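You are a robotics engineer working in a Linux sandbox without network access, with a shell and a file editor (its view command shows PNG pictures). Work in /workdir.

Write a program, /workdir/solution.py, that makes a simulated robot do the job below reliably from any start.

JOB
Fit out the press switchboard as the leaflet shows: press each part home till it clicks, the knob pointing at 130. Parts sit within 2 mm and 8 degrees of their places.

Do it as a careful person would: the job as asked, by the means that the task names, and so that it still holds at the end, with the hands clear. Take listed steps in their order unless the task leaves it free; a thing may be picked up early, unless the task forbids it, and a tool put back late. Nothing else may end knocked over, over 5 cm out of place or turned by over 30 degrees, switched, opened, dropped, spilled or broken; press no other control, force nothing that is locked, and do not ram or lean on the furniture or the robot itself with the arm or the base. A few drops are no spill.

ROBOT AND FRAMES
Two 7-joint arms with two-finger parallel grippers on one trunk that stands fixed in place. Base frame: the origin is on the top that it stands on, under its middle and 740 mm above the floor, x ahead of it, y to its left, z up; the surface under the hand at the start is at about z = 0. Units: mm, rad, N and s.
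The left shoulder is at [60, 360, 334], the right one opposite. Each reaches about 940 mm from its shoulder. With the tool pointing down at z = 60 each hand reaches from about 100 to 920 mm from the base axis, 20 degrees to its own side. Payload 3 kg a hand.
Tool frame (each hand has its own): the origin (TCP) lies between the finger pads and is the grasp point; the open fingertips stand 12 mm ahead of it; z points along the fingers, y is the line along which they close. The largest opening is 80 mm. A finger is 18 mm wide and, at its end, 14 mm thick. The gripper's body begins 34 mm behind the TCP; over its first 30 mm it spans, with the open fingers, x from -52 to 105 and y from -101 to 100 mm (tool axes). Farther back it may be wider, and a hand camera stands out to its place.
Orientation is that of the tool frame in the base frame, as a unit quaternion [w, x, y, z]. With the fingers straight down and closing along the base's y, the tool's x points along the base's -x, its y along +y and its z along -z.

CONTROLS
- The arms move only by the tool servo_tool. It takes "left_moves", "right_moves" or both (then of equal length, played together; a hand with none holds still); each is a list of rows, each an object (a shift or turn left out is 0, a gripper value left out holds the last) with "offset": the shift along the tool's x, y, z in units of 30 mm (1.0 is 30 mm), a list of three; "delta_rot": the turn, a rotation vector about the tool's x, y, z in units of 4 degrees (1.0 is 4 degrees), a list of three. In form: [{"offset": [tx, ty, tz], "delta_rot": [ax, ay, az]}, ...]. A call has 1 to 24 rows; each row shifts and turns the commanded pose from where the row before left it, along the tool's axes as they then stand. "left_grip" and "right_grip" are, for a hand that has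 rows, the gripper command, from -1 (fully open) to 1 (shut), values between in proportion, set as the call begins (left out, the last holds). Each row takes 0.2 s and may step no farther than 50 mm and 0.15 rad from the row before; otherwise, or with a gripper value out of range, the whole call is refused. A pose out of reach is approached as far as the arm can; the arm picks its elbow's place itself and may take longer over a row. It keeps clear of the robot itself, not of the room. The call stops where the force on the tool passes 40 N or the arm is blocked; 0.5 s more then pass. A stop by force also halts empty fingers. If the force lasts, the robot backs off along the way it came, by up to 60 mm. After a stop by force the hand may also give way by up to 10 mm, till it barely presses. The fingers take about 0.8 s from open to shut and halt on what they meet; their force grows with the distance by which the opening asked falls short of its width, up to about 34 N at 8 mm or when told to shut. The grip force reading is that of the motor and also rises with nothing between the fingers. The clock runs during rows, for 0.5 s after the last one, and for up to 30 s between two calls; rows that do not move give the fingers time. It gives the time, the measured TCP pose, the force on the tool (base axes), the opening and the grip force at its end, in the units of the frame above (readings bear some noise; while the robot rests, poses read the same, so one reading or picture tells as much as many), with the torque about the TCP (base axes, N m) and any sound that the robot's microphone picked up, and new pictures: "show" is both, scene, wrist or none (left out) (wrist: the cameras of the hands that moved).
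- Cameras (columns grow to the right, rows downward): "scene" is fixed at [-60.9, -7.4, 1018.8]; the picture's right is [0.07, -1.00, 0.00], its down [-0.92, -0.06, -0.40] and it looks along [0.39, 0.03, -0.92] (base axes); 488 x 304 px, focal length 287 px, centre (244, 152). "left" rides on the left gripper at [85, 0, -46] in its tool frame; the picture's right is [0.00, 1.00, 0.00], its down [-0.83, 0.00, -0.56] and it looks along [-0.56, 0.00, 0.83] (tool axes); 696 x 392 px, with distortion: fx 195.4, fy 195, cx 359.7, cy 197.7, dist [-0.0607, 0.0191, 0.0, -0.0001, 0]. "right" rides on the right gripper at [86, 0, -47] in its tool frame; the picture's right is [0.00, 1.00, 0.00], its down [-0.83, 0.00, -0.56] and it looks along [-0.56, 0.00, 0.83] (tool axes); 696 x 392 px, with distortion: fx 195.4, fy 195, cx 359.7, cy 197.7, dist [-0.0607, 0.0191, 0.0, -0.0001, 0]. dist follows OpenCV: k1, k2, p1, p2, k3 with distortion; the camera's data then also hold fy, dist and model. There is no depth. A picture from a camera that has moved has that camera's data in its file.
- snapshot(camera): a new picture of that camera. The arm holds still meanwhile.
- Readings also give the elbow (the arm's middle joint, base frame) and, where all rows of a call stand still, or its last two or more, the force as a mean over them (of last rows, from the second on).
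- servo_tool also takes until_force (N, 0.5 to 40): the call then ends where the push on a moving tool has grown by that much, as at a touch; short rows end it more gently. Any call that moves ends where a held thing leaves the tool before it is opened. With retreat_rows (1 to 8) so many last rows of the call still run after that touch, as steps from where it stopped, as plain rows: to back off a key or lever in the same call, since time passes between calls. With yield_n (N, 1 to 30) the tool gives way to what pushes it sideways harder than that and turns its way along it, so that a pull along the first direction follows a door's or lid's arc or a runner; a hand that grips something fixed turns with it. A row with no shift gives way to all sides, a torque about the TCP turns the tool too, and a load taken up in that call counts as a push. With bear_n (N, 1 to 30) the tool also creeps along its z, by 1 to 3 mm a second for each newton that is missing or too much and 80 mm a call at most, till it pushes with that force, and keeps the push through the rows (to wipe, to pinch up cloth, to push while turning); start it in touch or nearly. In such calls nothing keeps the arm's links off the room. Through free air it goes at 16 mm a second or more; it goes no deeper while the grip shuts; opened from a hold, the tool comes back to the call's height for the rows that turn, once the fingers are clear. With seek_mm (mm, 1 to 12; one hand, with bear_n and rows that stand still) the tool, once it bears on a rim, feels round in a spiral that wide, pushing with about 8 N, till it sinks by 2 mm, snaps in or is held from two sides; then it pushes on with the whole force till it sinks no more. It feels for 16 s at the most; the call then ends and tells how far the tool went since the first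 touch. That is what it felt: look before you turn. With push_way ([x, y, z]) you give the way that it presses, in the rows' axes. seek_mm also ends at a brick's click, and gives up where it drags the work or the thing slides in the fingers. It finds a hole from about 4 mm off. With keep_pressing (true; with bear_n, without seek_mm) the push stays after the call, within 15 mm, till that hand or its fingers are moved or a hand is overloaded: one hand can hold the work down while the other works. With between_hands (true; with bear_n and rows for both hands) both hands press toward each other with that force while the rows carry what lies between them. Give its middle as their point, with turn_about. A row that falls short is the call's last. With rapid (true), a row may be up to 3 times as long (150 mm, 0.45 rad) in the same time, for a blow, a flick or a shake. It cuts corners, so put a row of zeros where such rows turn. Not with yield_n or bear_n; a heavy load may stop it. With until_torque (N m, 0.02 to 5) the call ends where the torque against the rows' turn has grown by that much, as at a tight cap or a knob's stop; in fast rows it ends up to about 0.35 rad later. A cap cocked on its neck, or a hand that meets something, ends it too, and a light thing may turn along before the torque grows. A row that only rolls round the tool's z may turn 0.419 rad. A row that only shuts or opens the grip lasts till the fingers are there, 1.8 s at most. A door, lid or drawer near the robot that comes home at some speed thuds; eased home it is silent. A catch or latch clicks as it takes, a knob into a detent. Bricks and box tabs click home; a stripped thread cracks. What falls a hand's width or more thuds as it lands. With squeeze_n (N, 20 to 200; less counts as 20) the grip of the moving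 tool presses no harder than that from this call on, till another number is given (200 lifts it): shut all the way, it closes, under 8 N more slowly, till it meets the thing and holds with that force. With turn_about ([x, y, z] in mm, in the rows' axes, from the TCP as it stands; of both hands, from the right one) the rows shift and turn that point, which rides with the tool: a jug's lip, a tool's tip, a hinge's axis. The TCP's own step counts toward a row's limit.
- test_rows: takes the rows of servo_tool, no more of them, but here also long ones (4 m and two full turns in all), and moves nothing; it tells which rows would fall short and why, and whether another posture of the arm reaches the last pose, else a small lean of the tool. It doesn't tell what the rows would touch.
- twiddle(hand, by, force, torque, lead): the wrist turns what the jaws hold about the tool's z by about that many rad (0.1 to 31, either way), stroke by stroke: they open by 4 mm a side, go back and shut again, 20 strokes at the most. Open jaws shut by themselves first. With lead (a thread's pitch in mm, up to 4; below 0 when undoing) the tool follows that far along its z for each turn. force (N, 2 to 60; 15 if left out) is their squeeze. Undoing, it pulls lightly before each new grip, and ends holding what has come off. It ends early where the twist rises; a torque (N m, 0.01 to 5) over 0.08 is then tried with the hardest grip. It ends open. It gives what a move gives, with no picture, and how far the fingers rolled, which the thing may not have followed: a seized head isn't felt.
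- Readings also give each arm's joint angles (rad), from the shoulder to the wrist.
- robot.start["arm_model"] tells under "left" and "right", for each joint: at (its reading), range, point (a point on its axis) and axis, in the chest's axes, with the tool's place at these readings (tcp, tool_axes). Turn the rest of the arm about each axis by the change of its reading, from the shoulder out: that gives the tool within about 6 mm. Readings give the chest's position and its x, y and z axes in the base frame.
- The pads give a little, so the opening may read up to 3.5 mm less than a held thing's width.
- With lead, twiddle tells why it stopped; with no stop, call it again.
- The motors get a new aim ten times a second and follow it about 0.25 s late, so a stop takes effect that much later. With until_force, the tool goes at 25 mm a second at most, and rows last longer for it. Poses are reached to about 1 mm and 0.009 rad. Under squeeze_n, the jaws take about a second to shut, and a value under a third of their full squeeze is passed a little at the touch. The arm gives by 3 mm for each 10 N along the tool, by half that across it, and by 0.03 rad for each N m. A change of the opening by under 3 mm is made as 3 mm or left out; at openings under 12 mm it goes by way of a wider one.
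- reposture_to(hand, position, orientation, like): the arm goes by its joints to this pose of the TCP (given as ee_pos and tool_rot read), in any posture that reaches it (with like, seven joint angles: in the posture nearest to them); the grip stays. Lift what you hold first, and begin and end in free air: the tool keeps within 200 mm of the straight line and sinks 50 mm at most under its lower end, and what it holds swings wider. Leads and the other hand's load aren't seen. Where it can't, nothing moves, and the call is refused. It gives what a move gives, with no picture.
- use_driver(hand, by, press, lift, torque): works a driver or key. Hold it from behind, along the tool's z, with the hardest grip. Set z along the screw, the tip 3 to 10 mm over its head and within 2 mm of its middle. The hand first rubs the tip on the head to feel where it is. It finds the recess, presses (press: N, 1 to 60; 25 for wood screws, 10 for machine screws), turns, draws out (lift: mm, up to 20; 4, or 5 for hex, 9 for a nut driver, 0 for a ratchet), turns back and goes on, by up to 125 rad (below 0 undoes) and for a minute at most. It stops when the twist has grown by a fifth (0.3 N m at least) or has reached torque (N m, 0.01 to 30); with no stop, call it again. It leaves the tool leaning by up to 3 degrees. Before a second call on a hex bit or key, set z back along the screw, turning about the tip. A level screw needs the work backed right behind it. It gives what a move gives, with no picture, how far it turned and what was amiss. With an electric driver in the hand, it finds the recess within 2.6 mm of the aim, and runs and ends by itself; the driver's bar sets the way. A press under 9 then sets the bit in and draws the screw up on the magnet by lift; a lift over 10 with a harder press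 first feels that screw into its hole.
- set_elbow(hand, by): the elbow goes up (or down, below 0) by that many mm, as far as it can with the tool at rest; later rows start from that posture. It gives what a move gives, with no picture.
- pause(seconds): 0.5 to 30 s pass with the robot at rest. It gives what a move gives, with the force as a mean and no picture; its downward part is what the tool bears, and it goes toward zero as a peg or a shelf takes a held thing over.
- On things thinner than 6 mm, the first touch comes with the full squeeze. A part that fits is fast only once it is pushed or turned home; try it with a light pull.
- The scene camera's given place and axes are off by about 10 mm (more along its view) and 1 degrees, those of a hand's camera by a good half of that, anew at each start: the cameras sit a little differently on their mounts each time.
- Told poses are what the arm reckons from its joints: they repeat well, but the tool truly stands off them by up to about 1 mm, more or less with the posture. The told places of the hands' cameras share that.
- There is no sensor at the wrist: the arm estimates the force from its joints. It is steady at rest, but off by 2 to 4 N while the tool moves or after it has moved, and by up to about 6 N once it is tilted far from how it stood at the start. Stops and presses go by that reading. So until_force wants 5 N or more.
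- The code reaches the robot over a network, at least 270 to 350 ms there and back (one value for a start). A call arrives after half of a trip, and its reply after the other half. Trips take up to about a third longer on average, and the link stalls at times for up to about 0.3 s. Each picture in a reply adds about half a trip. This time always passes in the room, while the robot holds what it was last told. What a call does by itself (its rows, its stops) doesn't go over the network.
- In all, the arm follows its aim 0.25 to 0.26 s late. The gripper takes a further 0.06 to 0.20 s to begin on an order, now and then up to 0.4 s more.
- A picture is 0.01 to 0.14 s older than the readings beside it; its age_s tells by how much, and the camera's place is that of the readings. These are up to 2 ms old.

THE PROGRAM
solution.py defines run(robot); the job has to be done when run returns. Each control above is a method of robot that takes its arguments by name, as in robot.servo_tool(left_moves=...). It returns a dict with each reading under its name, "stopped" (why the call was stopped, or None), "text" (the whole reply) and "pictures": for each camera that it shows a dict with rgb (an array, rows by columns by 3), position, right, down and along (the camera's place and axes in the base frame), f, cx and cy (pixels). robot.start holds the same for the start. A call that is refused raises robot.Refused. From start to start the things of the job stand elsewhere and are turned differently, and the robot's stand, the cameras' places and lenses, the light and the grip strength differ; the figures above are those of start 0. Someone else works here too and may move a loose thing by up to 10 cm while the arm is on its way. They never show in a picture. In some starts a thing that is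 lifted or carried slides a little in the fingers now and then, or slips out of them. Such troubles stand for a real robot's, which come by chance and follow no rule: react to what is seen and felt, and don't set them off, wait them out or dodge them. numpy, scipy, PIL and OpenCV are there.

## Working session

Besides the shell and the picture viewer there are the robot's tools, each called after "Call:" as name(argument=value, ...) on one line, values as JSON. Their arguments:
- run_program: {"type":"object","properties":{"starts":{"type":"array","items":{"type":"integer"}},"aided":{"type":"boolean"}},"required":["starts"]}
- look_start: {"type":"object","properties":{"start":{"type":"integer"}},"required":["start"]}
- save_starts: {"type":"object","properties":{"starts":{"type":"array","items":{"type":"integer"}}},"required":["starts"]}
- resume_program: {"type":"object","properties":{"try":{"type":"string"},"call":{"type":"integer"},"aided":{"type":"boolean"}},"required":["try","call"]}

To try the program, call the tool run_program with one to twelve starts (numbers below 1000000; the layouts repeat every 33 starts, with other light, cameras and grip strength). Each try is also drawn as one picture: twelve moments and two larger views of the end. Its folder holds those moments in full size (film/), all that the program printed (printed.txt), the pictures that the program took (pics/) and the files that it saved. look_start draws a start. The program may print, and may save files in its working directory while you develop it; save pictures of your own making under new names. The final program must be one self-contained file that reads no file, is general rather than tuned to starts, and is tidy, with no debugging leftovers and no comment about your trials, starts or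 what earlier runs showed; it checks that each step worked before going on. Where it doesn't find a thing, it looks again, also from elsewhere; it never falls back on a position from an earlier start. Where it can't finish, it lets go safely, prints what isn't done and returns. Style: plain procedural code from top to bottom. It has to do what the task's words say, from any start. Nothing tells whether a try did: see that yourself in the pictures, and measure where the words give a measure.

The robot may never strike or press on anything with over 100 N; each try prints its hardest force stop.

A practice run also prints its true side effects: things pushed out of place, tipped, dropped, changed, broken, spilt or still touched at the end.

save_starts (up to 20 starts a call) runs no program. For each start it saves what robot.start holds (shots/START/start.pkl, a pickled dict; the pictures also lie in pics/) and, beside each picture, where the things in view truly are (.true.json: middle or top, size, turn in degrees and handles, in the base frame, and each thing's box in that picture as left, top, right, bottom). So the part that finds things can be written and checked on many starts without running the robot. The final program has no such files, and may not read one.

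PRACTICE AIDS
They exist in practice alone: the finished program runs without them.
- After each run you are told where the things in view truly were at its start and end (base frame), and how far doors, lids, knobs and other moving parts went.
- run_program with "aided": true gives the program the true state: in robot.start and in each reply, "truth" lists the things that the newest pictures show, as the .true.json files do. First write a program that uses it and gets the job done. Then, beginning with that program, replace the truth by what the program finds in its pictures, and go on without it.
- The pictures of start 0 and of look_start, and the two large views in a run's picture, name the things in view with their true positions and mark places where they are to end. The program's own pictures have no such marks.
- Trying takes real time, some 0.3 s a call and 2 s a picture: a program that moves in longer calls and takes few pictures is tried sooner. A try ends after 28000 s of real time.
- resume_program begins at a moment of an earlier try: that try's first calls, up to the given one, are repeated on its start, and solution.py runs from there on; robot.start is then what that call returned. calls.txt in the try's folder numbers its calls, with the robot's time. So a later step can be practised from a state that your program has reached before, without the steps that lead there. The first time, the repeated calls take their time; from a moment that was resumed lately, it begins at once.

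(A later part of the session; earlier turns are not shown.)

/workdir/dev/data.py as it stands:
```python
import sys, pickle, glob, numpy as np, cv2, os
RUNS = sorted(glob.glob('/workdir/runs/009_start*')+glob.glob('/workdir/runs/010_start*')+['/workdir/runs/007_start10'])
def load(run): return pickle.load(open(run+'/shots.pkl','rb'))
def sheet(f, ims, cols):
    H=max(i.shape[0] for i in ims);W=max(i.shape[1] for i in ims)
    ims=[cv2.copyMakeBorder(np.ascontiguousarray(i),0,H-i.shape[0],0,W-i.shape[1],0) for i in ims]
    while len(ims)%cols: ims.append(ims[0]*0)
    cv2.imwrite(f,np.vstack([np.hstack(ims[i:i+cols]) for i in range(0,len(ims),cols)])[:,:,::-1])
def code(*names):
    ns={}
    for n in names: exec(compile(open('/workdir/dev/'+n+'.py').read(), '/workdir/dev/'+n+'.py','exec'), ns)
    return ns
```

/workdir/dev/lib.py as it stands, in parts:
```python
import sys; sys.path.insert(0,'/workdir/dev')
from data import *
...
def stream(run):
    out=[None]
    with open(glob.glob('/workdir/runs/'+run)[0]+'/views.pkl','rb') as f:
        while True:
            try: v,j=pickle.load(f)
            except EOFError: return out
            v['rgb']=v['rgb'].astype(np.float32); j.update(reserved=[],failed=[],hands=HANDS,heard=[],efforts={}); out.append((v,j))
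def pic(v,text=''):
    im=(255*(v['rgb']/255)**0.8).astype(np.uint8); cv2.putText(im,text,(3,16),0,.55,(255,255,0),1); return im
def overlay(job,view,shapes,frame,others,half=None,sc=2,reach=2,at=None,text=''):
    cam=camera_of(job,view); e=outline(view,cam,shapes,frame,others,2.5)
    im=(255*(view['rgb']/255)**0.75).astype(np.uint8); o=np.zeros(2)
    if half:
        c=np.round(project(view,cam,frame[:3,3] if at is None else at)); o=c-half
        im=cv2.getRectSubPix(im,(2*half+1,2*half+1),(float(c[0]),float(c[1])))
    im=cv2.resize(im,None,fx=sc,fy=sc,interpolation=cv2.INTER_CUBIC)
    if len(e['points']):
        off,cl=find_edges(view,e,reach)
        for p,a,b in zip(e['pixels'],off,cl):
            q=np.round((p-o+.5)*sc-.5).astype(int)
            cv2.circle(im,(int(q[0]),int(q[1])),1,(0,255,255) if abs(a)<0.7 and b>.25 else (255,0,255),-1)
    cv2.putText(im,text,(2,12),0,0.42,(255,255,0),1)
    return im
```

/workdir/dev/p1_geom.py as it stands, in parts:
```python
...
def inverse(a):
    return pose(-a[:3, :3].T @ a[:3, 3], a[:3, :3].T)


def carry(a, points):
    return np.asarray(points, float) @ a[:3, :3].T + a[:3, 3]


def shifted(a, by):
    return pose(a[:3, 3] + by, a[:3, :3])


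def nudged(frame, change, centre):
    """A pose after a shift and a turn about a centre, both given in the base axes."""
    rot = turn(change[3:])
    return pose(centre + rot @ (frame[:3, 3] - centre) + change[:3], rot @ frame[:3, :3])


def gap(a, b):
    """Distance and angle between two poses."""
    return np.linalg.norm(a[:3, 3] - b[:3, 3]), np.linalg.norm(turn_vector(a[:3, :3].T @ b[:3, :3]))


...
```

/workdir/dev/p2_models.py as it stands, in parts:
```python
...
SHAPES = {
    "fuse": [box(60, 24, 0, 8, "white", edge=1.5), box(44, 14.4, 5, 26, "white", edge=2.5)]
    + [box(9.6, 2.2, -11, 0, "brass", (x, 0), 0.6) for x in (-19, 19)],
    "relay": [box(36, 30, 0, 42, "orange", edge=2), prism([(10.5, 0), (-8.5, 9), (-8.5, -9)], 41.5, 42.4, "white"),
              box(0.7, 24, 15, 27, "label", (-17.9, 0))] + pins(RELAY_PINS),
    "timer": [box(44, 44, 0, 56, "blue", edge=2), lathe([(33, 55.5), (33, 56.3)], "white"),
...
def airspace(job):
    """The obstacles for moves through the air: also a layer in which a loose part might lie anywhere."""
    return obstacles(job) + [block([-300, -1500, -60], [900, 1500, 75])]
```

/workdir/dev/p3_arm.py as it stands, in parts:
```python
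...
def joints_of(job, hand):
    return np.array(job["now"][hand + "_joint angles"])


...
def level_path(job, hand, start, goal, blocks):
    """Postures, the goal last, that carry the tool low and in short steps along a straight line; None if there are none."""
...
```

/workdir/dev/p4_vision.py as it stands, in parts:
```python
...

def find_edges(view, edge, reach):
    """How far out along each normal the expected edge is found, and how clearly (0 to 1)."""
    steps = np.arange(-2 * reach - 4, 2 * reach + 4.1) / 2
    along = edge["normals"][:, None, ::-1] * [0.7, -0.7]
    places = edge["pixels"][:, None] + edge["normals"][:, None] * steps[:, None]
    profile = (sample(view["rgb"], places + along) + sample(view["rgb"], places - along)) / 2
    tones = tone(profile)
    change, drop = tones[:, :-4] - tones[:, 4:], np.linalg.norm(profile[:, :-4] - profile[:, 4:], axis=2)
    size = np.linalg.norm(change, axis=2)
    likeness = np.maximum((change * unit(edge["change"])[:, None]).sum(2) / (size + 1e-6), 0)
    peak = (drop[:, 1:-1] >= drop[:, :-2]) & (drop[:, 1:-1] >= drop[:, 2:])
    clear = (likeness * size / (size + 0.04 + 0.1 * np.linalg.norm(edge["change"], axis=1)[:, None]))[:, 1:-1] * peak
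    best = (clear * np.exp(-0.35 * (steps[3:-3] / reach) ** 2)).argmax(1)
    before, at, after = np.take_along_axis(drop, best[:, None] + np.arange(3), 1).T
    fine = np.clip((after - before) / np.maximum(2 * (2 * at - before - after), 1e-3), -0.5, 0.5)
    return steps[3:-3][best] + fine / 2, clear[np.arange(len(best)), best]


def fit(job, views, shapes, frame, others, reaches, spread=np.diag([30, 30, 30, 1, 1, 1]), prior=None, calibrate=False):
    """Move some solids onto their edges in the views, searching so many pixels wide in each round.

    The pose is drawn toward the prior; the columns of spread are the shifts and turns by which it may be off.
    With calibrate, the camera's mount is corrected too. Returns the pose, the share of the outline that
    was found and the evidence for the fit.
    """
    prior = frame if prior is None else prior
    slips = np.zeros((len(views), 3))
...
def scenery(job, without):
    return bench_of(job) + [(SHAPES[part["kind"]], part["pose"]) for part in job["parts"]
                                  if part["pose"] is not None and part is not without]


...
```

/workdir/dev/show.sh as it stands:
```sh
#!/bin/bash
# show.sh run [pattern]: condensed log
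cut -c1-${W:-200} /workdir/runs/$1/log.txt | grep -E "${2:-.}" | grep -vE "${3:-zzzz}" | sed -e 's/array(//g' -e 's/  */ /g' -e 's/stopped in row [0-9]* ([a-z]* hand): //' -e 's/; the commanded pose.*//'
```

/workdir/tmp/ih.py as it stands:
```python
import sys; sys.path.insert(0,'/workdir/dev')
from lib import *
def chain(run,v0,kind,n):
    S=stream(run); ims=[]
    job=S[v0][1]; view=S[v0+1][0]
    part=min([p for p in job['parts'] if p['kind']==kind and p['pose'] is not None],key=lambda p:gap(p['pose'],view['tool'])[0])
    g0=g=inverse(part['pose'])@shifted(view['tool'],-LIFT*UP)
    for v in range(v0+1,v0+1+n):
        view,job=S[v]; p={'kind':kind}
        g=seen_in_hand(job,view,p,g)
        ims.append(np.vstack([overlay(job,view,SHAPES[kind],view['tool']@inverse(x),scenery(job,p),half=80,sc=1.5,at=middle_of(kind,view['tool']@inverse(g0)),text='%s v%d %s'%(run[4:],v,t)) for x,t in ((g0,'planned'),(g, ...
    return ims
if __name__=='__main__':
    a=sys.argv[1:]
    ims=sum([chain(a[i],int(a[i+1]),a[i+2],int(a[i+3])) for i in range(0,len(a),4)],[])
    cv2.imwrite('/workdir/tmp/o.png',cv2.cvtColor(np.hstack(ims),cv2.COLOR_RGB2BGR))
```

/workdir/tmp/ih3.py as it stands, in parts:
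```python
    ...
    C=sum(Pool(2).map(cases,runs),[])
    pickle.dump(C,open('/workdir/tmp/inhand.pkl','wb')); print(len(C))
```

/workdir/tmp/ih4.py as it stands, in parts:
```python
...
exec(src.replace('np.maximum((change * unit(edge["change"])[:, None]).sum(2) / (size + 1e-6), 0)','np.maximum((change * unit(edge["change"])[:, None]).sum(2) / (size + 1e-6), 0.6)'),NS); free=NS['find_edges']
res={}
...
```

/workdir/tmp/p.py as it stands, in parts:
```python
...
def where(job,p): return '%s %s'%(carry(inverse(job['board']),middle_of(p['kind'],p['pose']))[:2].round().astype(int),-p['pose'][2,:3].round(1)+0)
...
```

```bash
cd /workdir; export OMP_NUM_THREADS=1 OPENBLAS_NUM_THREADS=1; cat > tmp/ih5.py <<'E'
import sys; sys.path.insert(0,'/workdir/dev')
from lib import *
from multiprocessing import Pool
C=pickle.load(open('/workdir/tmp/inhand.pkl','rb'))
src=open('/workdir/dev/p4_vision.py').read()
src=src[src.index('def find_edges'):src.index('def fit(')]
old=NS['find_edges']
exec(src.replace('(size + 1e-6), 0)','(size + 1e-6), 0.6)'),NS); free=NS['find_edges']
def one(k):
    run,v,kind,r0,r,true,tip,view,job=C[k]; rng=np.random.default_rng(k); out=[]
    R=view['tool'][:3,:3]; err=lambda x:np.linalg.norm((R@(carry(inverse(view['tool'])@x,tip)-true))[:2])
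    others=scenery(job,None)
    for slid in (0,1):
        a=rng.uniform(-1,1)+np.pi/2; d=rng.uniform(4,8)
        rr=nudged(r0,-slid*np.array([d*np.cos(a),0,d*np.sin(a),0,rng.uniform(-.12,.12),0]),np.zeros(3))
        at=view['tool']@rr
        for fe in (old,free):
            NS['find_edges']=fe
            f,sh,ev=fit(job,[view],SHAPES[kind],at,others,(3,2,2),np.kron(np.eye(2),R)*[.7,.8,.7,.005,.01,.005])
            W=[]
            for x,z in itertools.product((-6,0,6),(-6,0,6)):
                W.append(fit(job,[view],SHAPES[kind],shifted(at,R@[x,0,z]),others,(6,4,2,2),np.kron(np.eye(2),R)*[4,.8,4,.005,.03,.005],at))
            w=max(W,key=lambda t:t[2]-0.1*gap(t[0],at)[0]**2)
            out.append([err(at),sh,ev,err(w[0]),w[1],w[2]])
    return out
O=np.array(Pool(2).map(one,range(len(C)))); np.save('/workdir/tmp/ih5.npy',O)
for fe in (0,1):
    for margin in (-1,0.05,0.1,0.15,0.2,0.25,9):
        s=''
        for slid in (0,1):
            o=O[:,2*slid+fe]; use=(o[:,4]>o[:,1]+margin)&(o[:,4]>.36); e=np.where(use,o[:,3],o[:,0])
            s+=' | used %2d  >3.5: %2d  mean %.1f'%(use.sum(),(e>3.5).sum(),e.mean())
        print('free' if fe else 'polar',margin,s)
E
python tmp/ih5.py
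```

```text
polar -1  | used 85  >3.5:  1  mean 1.4 | used 84  >3.5:  6  mean 1.9
polar 0.05  | used 11  >3.5:  1  mean 1.2 | used 83  >3.5:  7  mean 1.9
polar 0.1  | used  6  >3.5:  1  mean 1.2 | used 81  >3.5:  7  mean 1.9
polar 0.15  | used  6  >3.5:  1  mean 1.2 | used 74  >3.5: 11  mean 2.0
polar 0.2  | used  6  >3.5:  1  mean 1.2 | used 70  >3.5: 14  mean 2.1
polar 0.25  | used  3  >3.5:  2  mean 1.2 | used 61  >3.5: 19  mean 2.5
polar 9  | used  0  >3.5:  2  mean 1.2 | used  0  >3.5: 53  mean 4.3
free -1  | used 87  >3.5:  1  mean 1.4 | used 85  >3.5:  4  mean 1.8
free 0.05  | used 10  >3.5:  1  mean 1.2 | used 84  >3.5:  5  mean 1.8
free 0.1  | used  7  >3.5:  1  mean 1.2 | used 83  >3.5:  5  mean 1.8
free 0.15  | used  7  >3.5:  1  mean 1.2 | used 75  >3.5: 10  mean 1.9
free 0.2  | used  6  >3.5:  1  mean 1.2 | used 72  >3.5: 12  mean 2.0
free 0.25  | used  4  >3.5:  2  mean 1.2 | used 63  >3.5: 17  mean 2.3
free 9  | used  0  >3.5:  2  mean 1.2 | used  0  >3.5: 53  mean 4.3
```

```bash
cd /workdir; export OMP_NUM_THREADS=1 OPENBLAS_NUM_THREADS=1; cat > tmp/lp.py <<'E'
import sys,os; sys.path.insert(0,'/workdir/dev')
from lib import *
C=[]
for d in sorted(glob.glob('/workdir/runs/015_*')):
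    S=stream(os.path.basename(d))
    for a,b in zip(S[1:],S[2:]):
        h=a[0]['hand']
        if a[1]['held'][h] and b[1]['held'][h] and b[0]['hand']==h and gap(a[0]['tool'],b[0]['tool'])[0]>30:
            C.append((d[-7:],h,a[1],joints_of(a[1],h),joints_of(b[1],h),a[0]['tool'],b[0]['tool']))
pickle.dump(C,open('/workdir/tmp/carries.pkl','wb'))
n=0
for d,h,job,q0,q1,t0,t1 in C:
    p=level_path(job,h,q0,q1,airspace(job))
    if p is None:
        n+=1
        if n%2: print(d[5:],h[0],q0.round(1),q1.round(1),t0[:3,3].round(),t1[:3,3].round(),'turn %.0f'%np.degrees(gap(t0,t1)[1]))
print(n,len(C))
E
python tmp/lp.py | sed 's/  */ /g'
```

```text
t0 l [ 0.9 0. -1.2 2.8 0.6 1.2 0.2] [ 1.8 0.3 -1.4 2.7 1.8 1.1 -2.6] [275. 337. 114.] [404. 102. 136.] turn 161
t0 l [ 0.1 0.2 -0.3 2.6 0.7 1.2 0.3] [-0.8 0.7 0.9 2.7 -1.9 -0.3 0.2] [376. 328. 114.] [317. 100. 126.] turn 161
12 l [-0.3 -0. 0.1 2.8 0.5 0.4 -1.8] [ 1.3 0.3 -0.2 2.8 -2.6 -0.3 0.1] [427. 451. 114.] [ 83. 179. 62.] turn 145
16 r [ 0.5 0.1 0.7 2.7 -0.6 1.2 -0.2] [-1. 0.6 1.4 2.6 -1.3 1.7 -3.3] [ 225. -144. 115.] [ 407. -349. 133.] turn 167
t4 l [ 1. -0. -0.5 2.8 2.6 -0.3 1.4] [ 1.2 0.2 -0.1 2.8 -2.7 -0.3 -3. ] [296. 314. 116.] [ 77. 181. 64.] turn 131
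t4 l [-0.1 -0.1 0.8 2.9 0. 1.2 -0.1] [-1.7 0.1 2. 3. -1. 0.7 -3.4] [195. 278. 115.] [304. 309. 75.] turn 140
t4 r [-0.7 -0.1 0.2 2.9 -2.6 -0.3 1.4] [-1. 0.1 0.6 2.8 0.1 0.4 -2.7] [ 277. -402. 116.] [ 370. -467. 65.] turn 91
t4 r [-0.3 0.1 1.3 2.7 -1.8 0.5 -0.7] [-0.2 0.3 1.1 2.7 -2. 0.7 -0.7] [315. -32. 122.] [314. -32. 91.] turn 0
t6 l [ 0.6 0.5 0.2 2.6 -2.6 -0.5 0.2] [-1.2 0.5 1.4 2.7 1.3 0.6 0.5] [122. 139. 68.] [404. 160. 129.] turn 118
t6 l [-0.1 -0.2 -0. 3. 0.4 0.4 -2.2] [-0.9 0.3 -0.8 2.8 -2.5 -0.4 -0.7] [365. 410. 114.] [ 86. 532. 61.] turn 0
t6 l [-0.7 -0. 0.4 2.8 -0. 0.4 -0.7] [-0.3 0.2 0.3 2.6 2.5 -0.3 1.6] [413. 476. 113.] [365. 417. 79.] turn 99
t6 l [-0. 0.2 -0.4 2.6 0.7 1.2 0.3] [-1.2 0.7 0.9 2.8 -2.1 -0.3 0.2] [372. 431. 113.] [317. 200. 125.] turn 165
t6 l [-0.4 0.1 -0.1 2.7 0.7 1.1 0.4] [-1.2 0.7 0.9 2.8 -2. -0.3 0.2] [367. 434. 114.] [317. 199. 126.] turn 173
t6 r [0.4 0.2 0.2 2.5 0.5 0.8 0.7] [ 0.8 0.1 0.1 2.6 -1.2 0.4 -1.1] [ 404. -112. 117.] [312. -10. 118.] turn 149
t7 r [-1. 0. 0.1 2.7 0.3 0.6 0.7] [-0.6 -0. 0.3 2.8 -2.6 -0.3 -1. ] [ 290. -656. 116.] [ 319. -379. 120.] turn 57
t9 l [-0.1 0.1 1. 2.8 0.6 0.9 0.4] [-1.2 0.6 1.4 2.7 1.3 0.6 -2.7] [167. 100. 103.] [403. 156. 135.] turn 128
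t9 l [ 0.2 0.9 -1.5 2.8 0.8 1.4 -0.6] [-1.2 0.6 1.4 2.7 1.3 0.5 -2.7] [ 85. 558. 102.] [403. 153. 135.] turn 180
t9 l [-1.2 -0. -0.3 2.9 0.1 1. 0. ] [-1.3 0.8 1.4 2.7 1.1 0.4 -2.6] [ 85. 556. 102.] [403. 155. 134.] turn 180
t9 l [ 0.6 -0.1 -0.5 2.7 -0. 0.7 0.2] [ 0.4 0.1 0.6 2.7 -2.7 -0.2 -1. ] [424. 292. 147.] [145. 100. 93.] turn 90
38 97
```

```bash
cd /workdir; W=130 dev/show.sh 015_start10 "plans|clearing|gripped|gave up|laid|pushed|replan" | awk -F'[][|]' '$2<1100' | sed -e 's/the held thing left the tool.*//' -e 's/ lay .*//' | cut -c1-110
```

```text
[202|25|v40] plans fuse ['right w60 cost 19.7 c12>b52 az60
[221|25|v41] gripped 13.5 14.4 [-2.1, -2.0, 1.6]
[230|25|v42] gave up fuse 0.0 False [ 406.5 -407. 134.8] [] None
[270|31|v49] plans fuse ['right w60 cost 19.7 c12>b52 az60
[294|36|v53] plans fuse ['right w60 cost 19.7 c12>b52 az60
[313|36|v54] gripped 13.5 14.4 [-2.1, -1.4, 3.3]
[318|36|v55] gave up fuse 0.0 False [ 408.8 -301.2 164.6] ['thud, thud'] stopped (right hand): 
[339|41|v58] plans fuse ['right w60 cost 19.7 c12>b52 az60
[358|41|v59] gripped 13.5 14.4 [-2.7, -0.5, 1.7]
[363|42|v60] gave up fuse 0.0 False [ 408.5 -310.8 155.7] ['thud, thud', 'thud'] stopped (right hand): the hel
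[422|49|v70] plans fuse ['right w60 cost 19.7 c12>b52 az60
[492|55|v81] plans fuse ['right w60 cost 19.7 c12>b52 az60
[510|55|v82] gripped 13.4 14.4 [-3.7, -4.0, 2.6]
[512|55|v83] gave up fuse 0.0 False [ 408.1 -301.3 146.9] ['thud, thud', 'thud'] the held thing le
[572|63|v93] plans fuse ['right w60 cost 19.7 c12>b52 az60
[638|69|v104] plans fuse ['right w60 cost 19.7 c12>b52 az60
[655|69|v105] gripped 13.5 14.4 [-1.2, 0.1, 1.7]
[660|69|v106] gave up fuse 0.0 False [ 411.7 -321.1 174.3] ['thud, thud', 'thud', 'thud'] stopped (right hand)
[727|77|v117] plans fuse ['right w60 cost 19.7 c12>b52 az60
[747|78|v118] gripped 43.5 44.0 [-0.5, -0.8, 0.6]
[752|78|v119] gave up fuse 0.5 False [ 410.3 -323.3 163.7] ['thud, thud', 'thud', 'thud', 'thud'] stopped (rig
[812|88|v129] plans fuse ['right w60 cost 8.9 c12>b52 az120
```

```bash
cd /workdir; export OMP_NUM_THREADS=1 OPENBLAS_NUM_THREADS=1; W=260 dev/show.sh 015_start10 "plans|measured fuse" | awk -F'[][|]' '$2<300' | cut -c1-260; python tmp/ih.py 015_start10 41 fuse 1 015_start10 54 fuse 1 015_start10 59 fuse 1 015_start10 82 fuse 1 015_start10 105 fuse 1 015_start10 118 fuse 1 | cut -c1-100
```

```text
[98|9|v18] measured fuse right 0.62 ([-161.1, -67.1, 18.1]), [-0., 0., 1.]), [343])
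[115|11|v21] measured fuse right 0.58 ([ 53.9, 200.4, 34. ]), [-0., 0., -1.]), [231])
[202|25|v40] plans fuse ['right w60 cost 19.7 c12>b52 az60 lay [-97. 346. 29.] [-0. 0.9 0.4] THEN none', 'right w14 cost 1.2 b12>b12 az-0']
[270|27|v49] measured fuse right 0.56 ([ 45.7, 204.3, 35.9]), [-0.1, -0. , -1. ]), [226])
[270|31|v49] plans fuse ['right w60 cost 19.7 c12>b52 az60 lay [-97. 346. 29.] [-0. 0.9 0.4] THEN none', 'right w14 cost 1.2 b8>b12 az-0']
[294|36|v53] plans fuse ['right w60 cost 19.7 c12>b52 az60 lay [-97. 346. 29.] [-0. 0.9 0.4] THEN none', 'right w14 cost 1.2 b8>b12 az-0']
  in hand 0.08 narrow -59 wide -42 [-6.63  0.3  -3.7 ] [ 0.12 16.57 -1.19]
  in hand 0.19 narrow -41 wide -11 [-4.43 -0.03 -5.96] [-0.1   0.97  2.55]
  in hand 0.49 narrow -8 wide 43 [-4.82  1.04  9.43] [1.14 0.74 0.59]
  in hand 0.15 narrow -21 wide -19 [ 1.95 -0.14  1.33] [-0.02 -0.68 -0.17]
  in hand 0.31 narrow -5 wide 9 [ 6.2   0.91 -2.83] [ 0.62 13.12 -0.38]
  in hand 0.44 narrow -81 wide 64 [ 0.22 -0.41  9.66] [ 2.7   2.89 -0.15]
```

View /workdir/tmp/o.png

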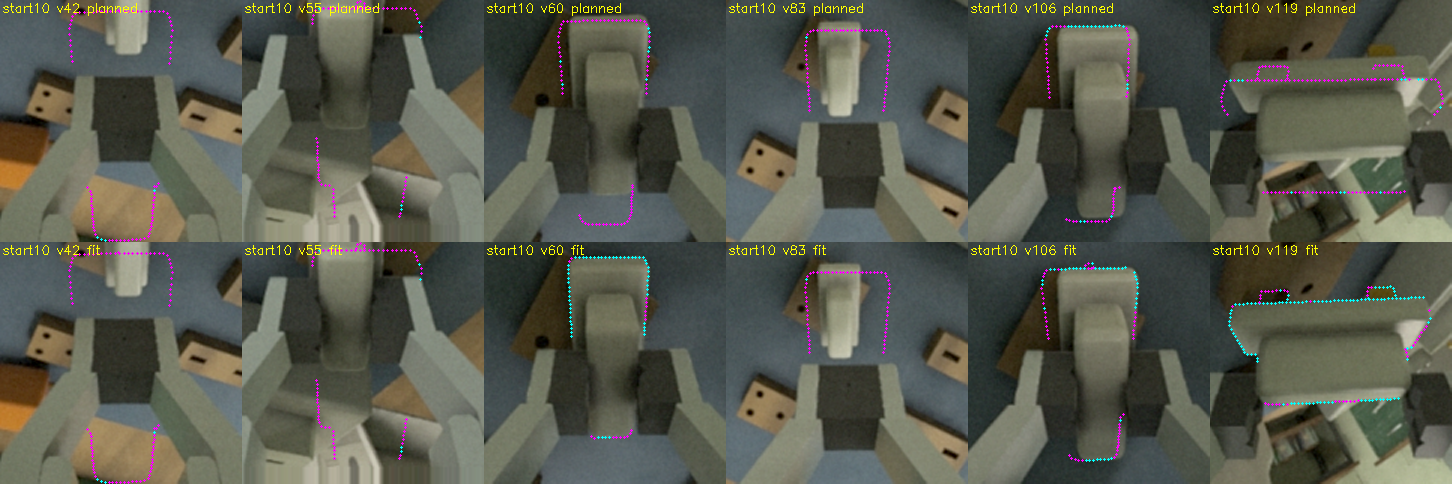

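View /workdir/runs/015_start10/film.png

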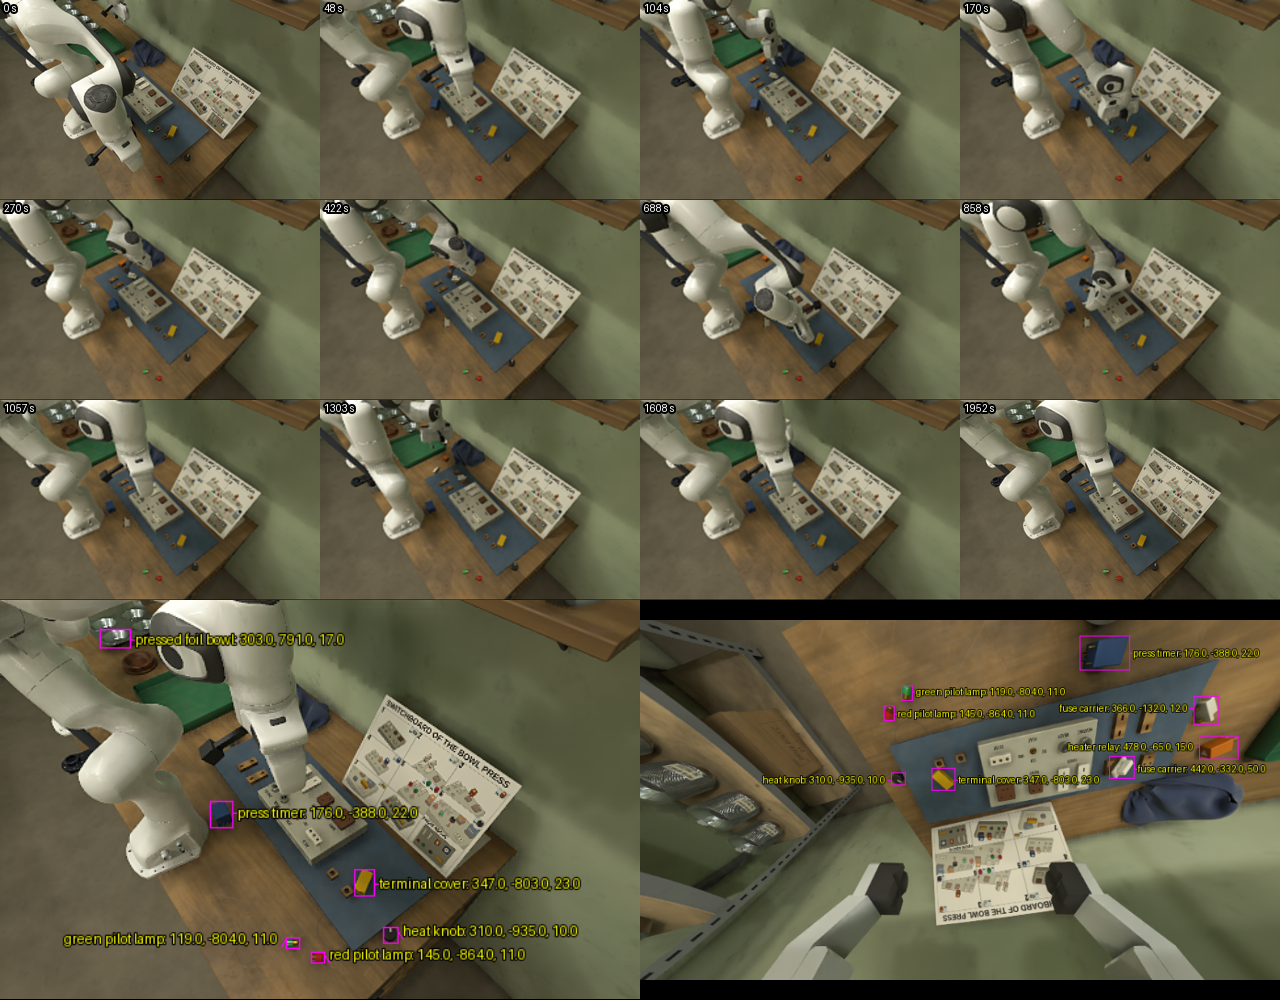

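```bash
cd /workdir; export OMP_NUM_THREADS=1 OPENBLAS_NUM_THREADS=1; cat > tmp/q.py <<'E'
import sys; sys.path.insert(0,'/workdir/dev')
from lib import *
S=stream('015_start10')
ims=[]
for v in (19,20,21):
    view,job=S[v]; part=S[22][1]['parts'][1]
    ims.append(overlay(job,view,SHAPES['fuse'],part['pose'],scenery(job,None),half=65,sc=3.5,text='v%d'%v))
top=np.hstack(ims)
bot=np.hstack([pic(S[v][0],'v%d'%v) for v in (42,60)])
top=cv2.resize(top,(bot.shape[1],int(top.shape[0]*bot.shape[1]/top.shape[1])))
cv2.imwrite('/workdir/tmp/o.png',cv2.cvtColor(np.vstack([top,bot]),cv2.COLOR_RGB2BGR))
for v in (41,42,54,55,59,60): print(v,S[v][0]['tool'][:3,3],S[v][1]['now']['right_force'],S[v][1]['now']['stopped'])
E
python tmp/q.py
```

```text
41 [ 420.52 -268.98  135.52] [-1.0, -1.4, 0.4] None
42 [ 418.36 -269.15  119.73] [-2.1, 3.7, -26.1] stopped in row 6 (right hand): the force on the tool passed its limit at 40 N (the readings are from after the stop); the commanded pose is now the measured one
54 [ 411.34 -264.09  137.11] [0.8, 0.2, 1.9] None
55 [ 405.59 -263.01  113.57] [1.5, 7.4, -29.5] stopped in row 6 (right hand): the force on the tool passed its limit at 40 N (the readings are from after the stop); the commanded pose is now the measured one
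59 [ 405.21 -283.92  141.03] [-2.2, -0.5, 2.2] None
60 [ 401.47 -284.33  135.45] [-1.2, 1.4, -31.1] stopped in row 6 (right hand): the force on the tool passed its limit at 40 N (the readings are from after the stop); the commanded pose is now the measured one
```

View /workdir/tmp/o.png

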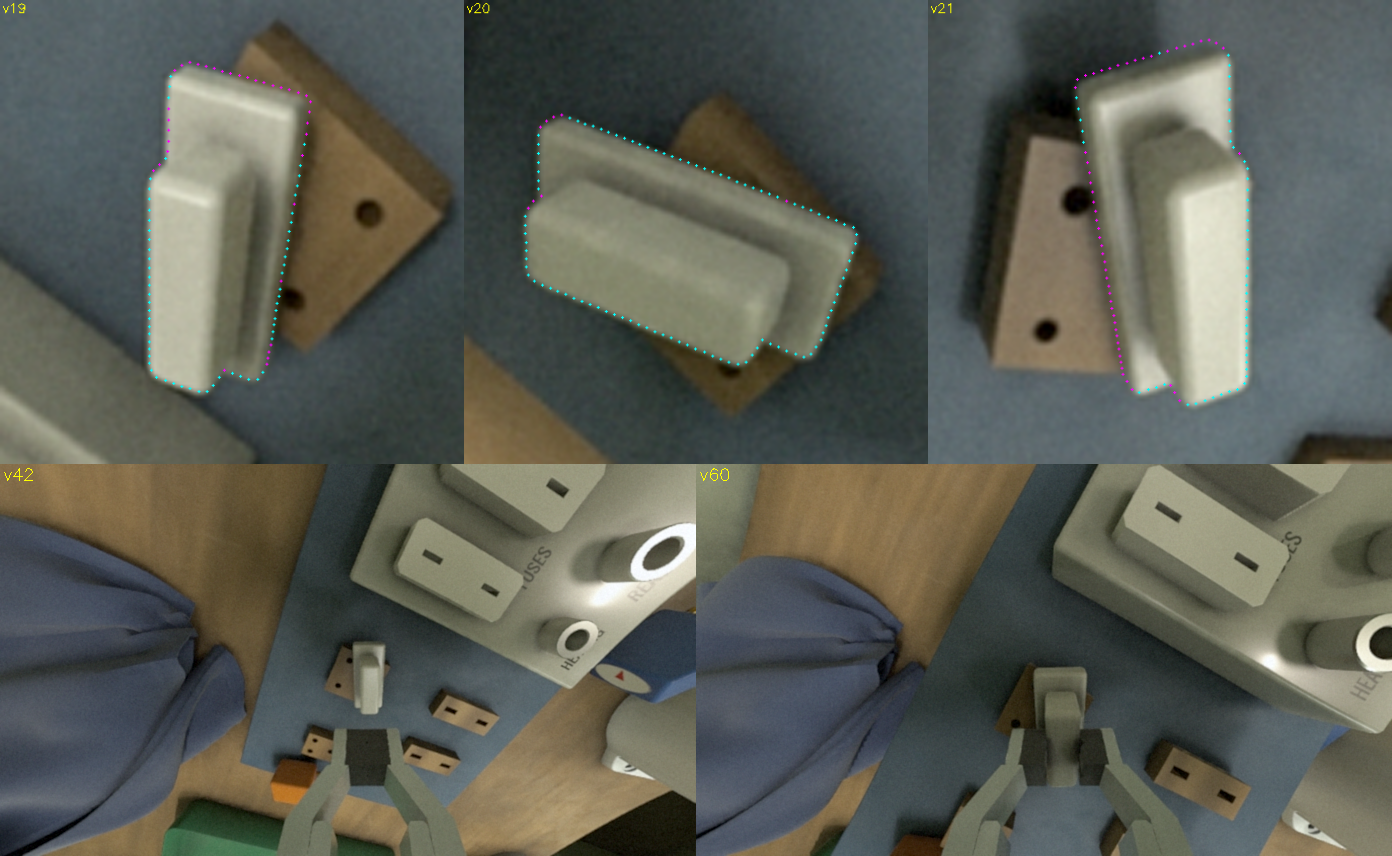

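```bash
cd /workdir; awk '$2>212 && $2<232' runs/015_start10/calls.txt; cat > solution.py <<'E'
import numpy as np
from scipy.spatial.transform import Rotation
def run(robot):
    def go(rows, **k):
        r = robot.servo_tool(right_moves=rows, **k)
        print(np.round(r["right_ee_pos"],1), r["right_force"], r["right_wrist_torque"], r["right_gripper_width"], (r["stopped"] or "")[:60], r.get("heard"))
        return r
    r = go([{}]*3)
    w,x,y,z = r["right_tool_rot"]; R = Rotation.from_quat([x,y,z,w]).as_matrix()
    up = R.T @ [0,0,1.]
    row = lambda d=(0,0,0), a=(0,0,0): {"offset": (np.array(d)/30).tolist(), "delta_rot": (np.array(a)/4).tolist()}
    go([row(up*5)]*6, until_force=12)
    for name, axis in (("twist", up), ("rock long", np.cross(up, [0,1,0])), ("rock across", np.array([0,1.,0]))):
        print(name)
        for k in range(3):
            go([row(a=axis*4)]*2 + [row(a=-axis*4)]*4 + [row(a=axis*4)]*2 + [{}]*3)
            r = go([row(up*2)]*6, until_force=6) if r["right_force"][2] > -12 else go([{}]*3)
    robot.snapshot(camera="right")
E
```

```text
113 213.0 s reposture_to
114 213.3 s snapshot
115 216.1 s servo_tool
116 218.5 s servo_tool
117 219.5 s servo_tool
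118 220.9 s servo_tool
119 223.9 s servo_tool
120 224.2 s snapshot
121 226.0 s reposture_to
122 227.4 s reposture_to
123 228.8 s reposture_to
124 230.4 s reposture_to
```

Call:
resume_program(try="015_start10", call=118, aided=true)

```text
start 10: the program ran to its end; ended at 263 s after 21 calls; force stops 0; side effects: plug fuse is still touched; picture: runs/016_start10/film.png
truly, at the start (base frame, mm): fuse carrier middle [419.0, -269.0, 35.0], turned -154.0 degrees; fuse carrier middle [204.0, -537.0, 19.0], turned 162.0 degrees; heater relay middle [443.0, -91.0, 27.0], turned 91.0 degrees; press timer middle [202.0, -395.0, 29.0], turned -180.0 degrees; red pilot lamp middle [145.0, -864.0, 11.0], turned -138.0 degrees; green pilot lamp middle [262.0, -658.0, 23.0], turned 50.0 degrees; heat knob middle [313.0, -880.0, 10.0], turned -61.0 degrees; terminal cover middle [347.0, -733.0, 23.0], turned -153.0 degrees; blue work shorts middle [626.0, -130.0, 33.0], its own corners (two of the hem, then the upper outer ends) [[574.0, -122.0, 1.0], [579.0, -239.0, 1.0], [687.0, -253.0, 3.0], [714.0, -104.0, 3.0]], the middle of its top edge [643.0, -208.0, 1.0], 18% lying open; green tray middle [380.0, 192.0, 20.0], turned -90.0 degrees
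truly, at the end (base frame, mm): fuse carrier middle [419.0, -269.0, 35.0], turned -155.0 degrees; fuse carrier middle [204.0, -537.0, 19.0], turned 162.0 degrees; heater relay middle [428.0, -124.0, 27.0], turned -174.0 degrees; press timer middle [202.0, -395.0, 29.0], turned -180.0 degrees; red pilot lamp middle [145.0, -864.0, 11.0], turned -138.0 degrees; green pilot lamp middle [263.0, -658.0, 23.0], turned 50.0 degrees; heat knob middle [313.0, -880.0, 10.0], turned -61.0 degrees; terminal cover middle [347.0, -733.0, 23.0], turned -153.0 degrees; electrical parts board middle [365.0, -470.0, 13.0], turned -90.0 degrees; press switchboard middle [365.0, -470.0, 41.0], turned -90.0 degrees; blue work shorts middle [626.0, -130.0, 33.0], its own corners (two of the hem, then the upper outer ends) [[574.0, -122.0, 1.0], [579.0, -239.0, 1.0], [687.0, -253.0, 3.0], [714.0, -104.0, 3.0]], the middle of its top edge [643.0, -208.0, 1.0], 18% lying open
[ 418.8 -268.8   50.8] [-3.4, -3.0, 1.7] [0.05, 0.09, 0.07] 13.5  None
[ 418.7 -268.8   50.9] [-4.5, -2.1, 1.7] [0.11, 0.12, 0.09] 13.5 stopped in row 2 (right hand): the force on the tool changed None
twist
[ 418.7 -268.6   50.9] [-4.0, -1.0, 1.1] [0.05, 0.06, -0.05] 13.5  None
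[ 418.7 -268.7   50.9] [-2.8, 1.0, 1.1] [-0.02, 0.07, -0.03] 13.5 stopped in row 2 (right hand): the force on the tool changed None
[ 418.5 -268.3   50.8] [-4.4, 1.1, 1.5] [0.13, -0.04, -0.05] 13.5  None
[ 418.5 -268.3   50.8] [-2.3, -1.3, 0.8] [0.13, -0.18, 0.18] 13.5 stopped in row 3 (right hand): the force on the tool changed None
[ 418.5 -268.3   50.9] [-3.7, -1.1, 1.3] [0.24, 0.03, 0.03] 13.5  None
[ 418.4 -268.3   50.9] [-1.4, -1.2, 1.1] [0.23, 0.0, 0.03] 13.5 stopped in row 2 (right hand): the force on the tool changed None
rock long
[ 418.5 -268.6   50.7] [-0.9, -1.8, 2.1] [-0.06, 0.25, -0.1] 13.5  None
[ 418.5 -268.6   50.7] [0.2, -0.2, 0.8] [-0.07, 0.21, -0.11] 13.5 stopped in row 3 (right hand): the force on the tool changed None
[ 418.6 -268.7   50.7] [-3.3, -4.3, 1.8] [0.02, 0.04, -0.17] 13.5  None
[ 418.6 -268.6   50.8] [-2.3, -2.6, 1.0] [0.1, -0.02, -0.07] 13.5 stopped in row 2 (right hand): the force on the tool changed None
[ 418.6 -268.7   50.6] [-2.7, -3.0, 1.7] [0.11, 0.06, 0.08] 13.5  None
[ 418.6 -268.6   50.7] [-1.9, -2.0, 1.2] [0.23, -0.03, 0.13] 13.5 stopped in row 3 (right hand): the force on the tool changed None
rock across
[ 418.5 -268.2   50.9] [-3.2, -0.4, 2.4] [0.13, 0.0, 0.07] 13.5  None
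[ 418.4 -268.2   50.9] [-0.9, -0.8, 0.8] [0.03, -0.07, 0.06] 13.5 stopped in row 3 (right hand): the force on the tool changed None
[ 418.5 -268.3   50.8] [-4.4, 1.4, 3.7] [0.07, 0.11, -0.03] 13.5  None
[ 418.4 -268.3   50.8] [-2.2, 0.7, 2.2] [-0.01, 0.03, -0.01] 13.5 stopped in row 3 (right hand): the force on the tool changed None
[ 418.5 -268.2   50.8] [-4.8, 1.3, 4.4] [0.26, 0.0, -0.01] 13.5  None
[ 418.5 -268.3   50.8] [-2.1, -0.1, 3.2] [0.1, -0.06, 0.02] 13.5 stopped in row 3 (right hand): the force on the tool changed None
```

```bash
cd /workdir; cat > solution.py <<'E'
import numpy as np
from scipy.spatial.transform import Rotation
def run(robot):
    def go(rows, **k):
        r = robot.servo_tool(right_moves=rows, **k)
        print(np.round(r["right_ee_pos"],1), r["right_force"], r["right_wrist_torque"], r["right_gripper_width"], (r["stopped"] or "")[28:70], r.get("heard"))
        return r
    r = go([{}]*3)
    z0 = r["right_ee_pos"][2]
    w,x,y,z = r["right_tool_rot"]; R = Rotation.from_quat([x,y,z,w]).as_matrix()
    up = R.T @ [0,0,1.]
    row = lambda d=(0,0,0), a=(0,0,0): {"offset": (np.array(d)/30).tolist(), "delta_rot": (np.array(a)/4).tolist()}
    for amp in (4, 8):
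      for name, axis in (("twist", up), ("rock long", np.cross(up, [0,1,0])), ("rock across", np.array([0,1.,0]))):
        print(name, amp)
        r = go(([row(a=axis*amp)]*2 + [row(a=-axis*amp)]*4 + [row(a=axis*amp)]*2)*3, bear_n=14, push_way=up.tolist())
        if r["right_ee_pos"][2] > z0 + 15: break
      else: continue
      break
    robot.snapshot(camera="right")
E
```

```text
(no output)
```

Call:
resume_program(try="015_start10", call=118, aided=true)

```text
start 10: the program ran to its end; ended at 236 s after 5 calls; force stops 0; side effects: none; picture: runs/017_start10/film.png
truly, at the start (base frame, mm): fuse carrier middle [419.0, -269.0, 35.0], turned -154.0 degrees; fuse carrier middle [204.0, -537.0, 19.0], turned 162.0 degrees; heater relay middle [443.0, -91.0, 27.0], turned 91.0 degrees; press timer middle [202.0, -395.0, 29.0], turned -180.0 degrees; red pilot lamp middle [145.0, -864.0, 11.0], turned -138.0 degrees; green pilot lamp middle [262.0, -658.0, 23.0], turned 50.0 degrees; heat knob middle [313.0, -880.0, 10.0], turned -61.0 degrees; terminal cover middle [347.0, -733.0, 23.0], turned -153.0 degrees; blue work shorts middle [626.0, -130.0, 33.0], its own corners (two of the hem, then the upper outer ends) [[574.0, -122.0, 1.0], [579.0, -239.0, 1.0], [687.0, -253.0, 3.0], [714.0, -104.0, 3.0]], the middle of its top edge [643.0, -208.0, 1.0], 18% lying open; green tray middle [380.0, 192.0, 20.0], turned -90.0 degrees
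truly, at the end (base frame, mm): fuse carrier middle [418.0, -269.0, 37.0], turned -155.0 degrees; fuse carrier middle [204.0, -537.0, 19.0], turned 162.0 degrees; heater relay middle [428.0, -124.0, 27.0], turned -168.0 degrees; press timer middle [202.0, -395.0, 29.0], turned -180.0 degrees; red pilot lamp middle [145.0, -864.0, 11.0], turned -138.0 degrees; green pilot lamp middle [262.0, -658.0, 23.0], turned 50.0 degrees; heat knob middle [313.0, -880.0, 10.0], turned -61.0 degrees; terminal cover middle [347.0, -733.0, 23.0], turned -153.0 degrees; press switchboard middle [365.0, -470.0, 41.0], turned -90.0 degrees; electrical parts board middle [365.0, -470.0, 13.0], turned -90.0 degrees; blue work shorts middle [626.0, -130.0, 33.0], its own corners (two of the hem, then the upper outer ends) [[574.0, -122.0, 1.0], [579.0, -239.0, 1.0], [687.0, -253.0, 3.0], [714.0, -104.0, 3.0]], the middle of its top edge [643.0, -208.0, 1.0], 18% lying open; pressed foil bowl middle [303.0, 791.0, 17.0], turned -90.0 degrees
[ 418.8 -268.8   50.8] [-3.4, -3.0, 1.7] [0.05, 0.09, 0.07] 13.5  None
twist 4
[ 418.6 -268.7   55.7] [-2.0, -0.1, -13.7] [-0.02, 0.03, -0.32] 13.4  None
rock long 4
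[ 418.  -268.2   64.4] [-4.5, 3.8, -9.5] [0.05, -0.02, -0.2] 13.0  None
rock across 4
[ 420.9 -268.1   70.8] [-1.2, 0.1, 0.9] [-0.1, -0.1, 0.01] 0.0 ): the held thing left the tool; the comma None
```

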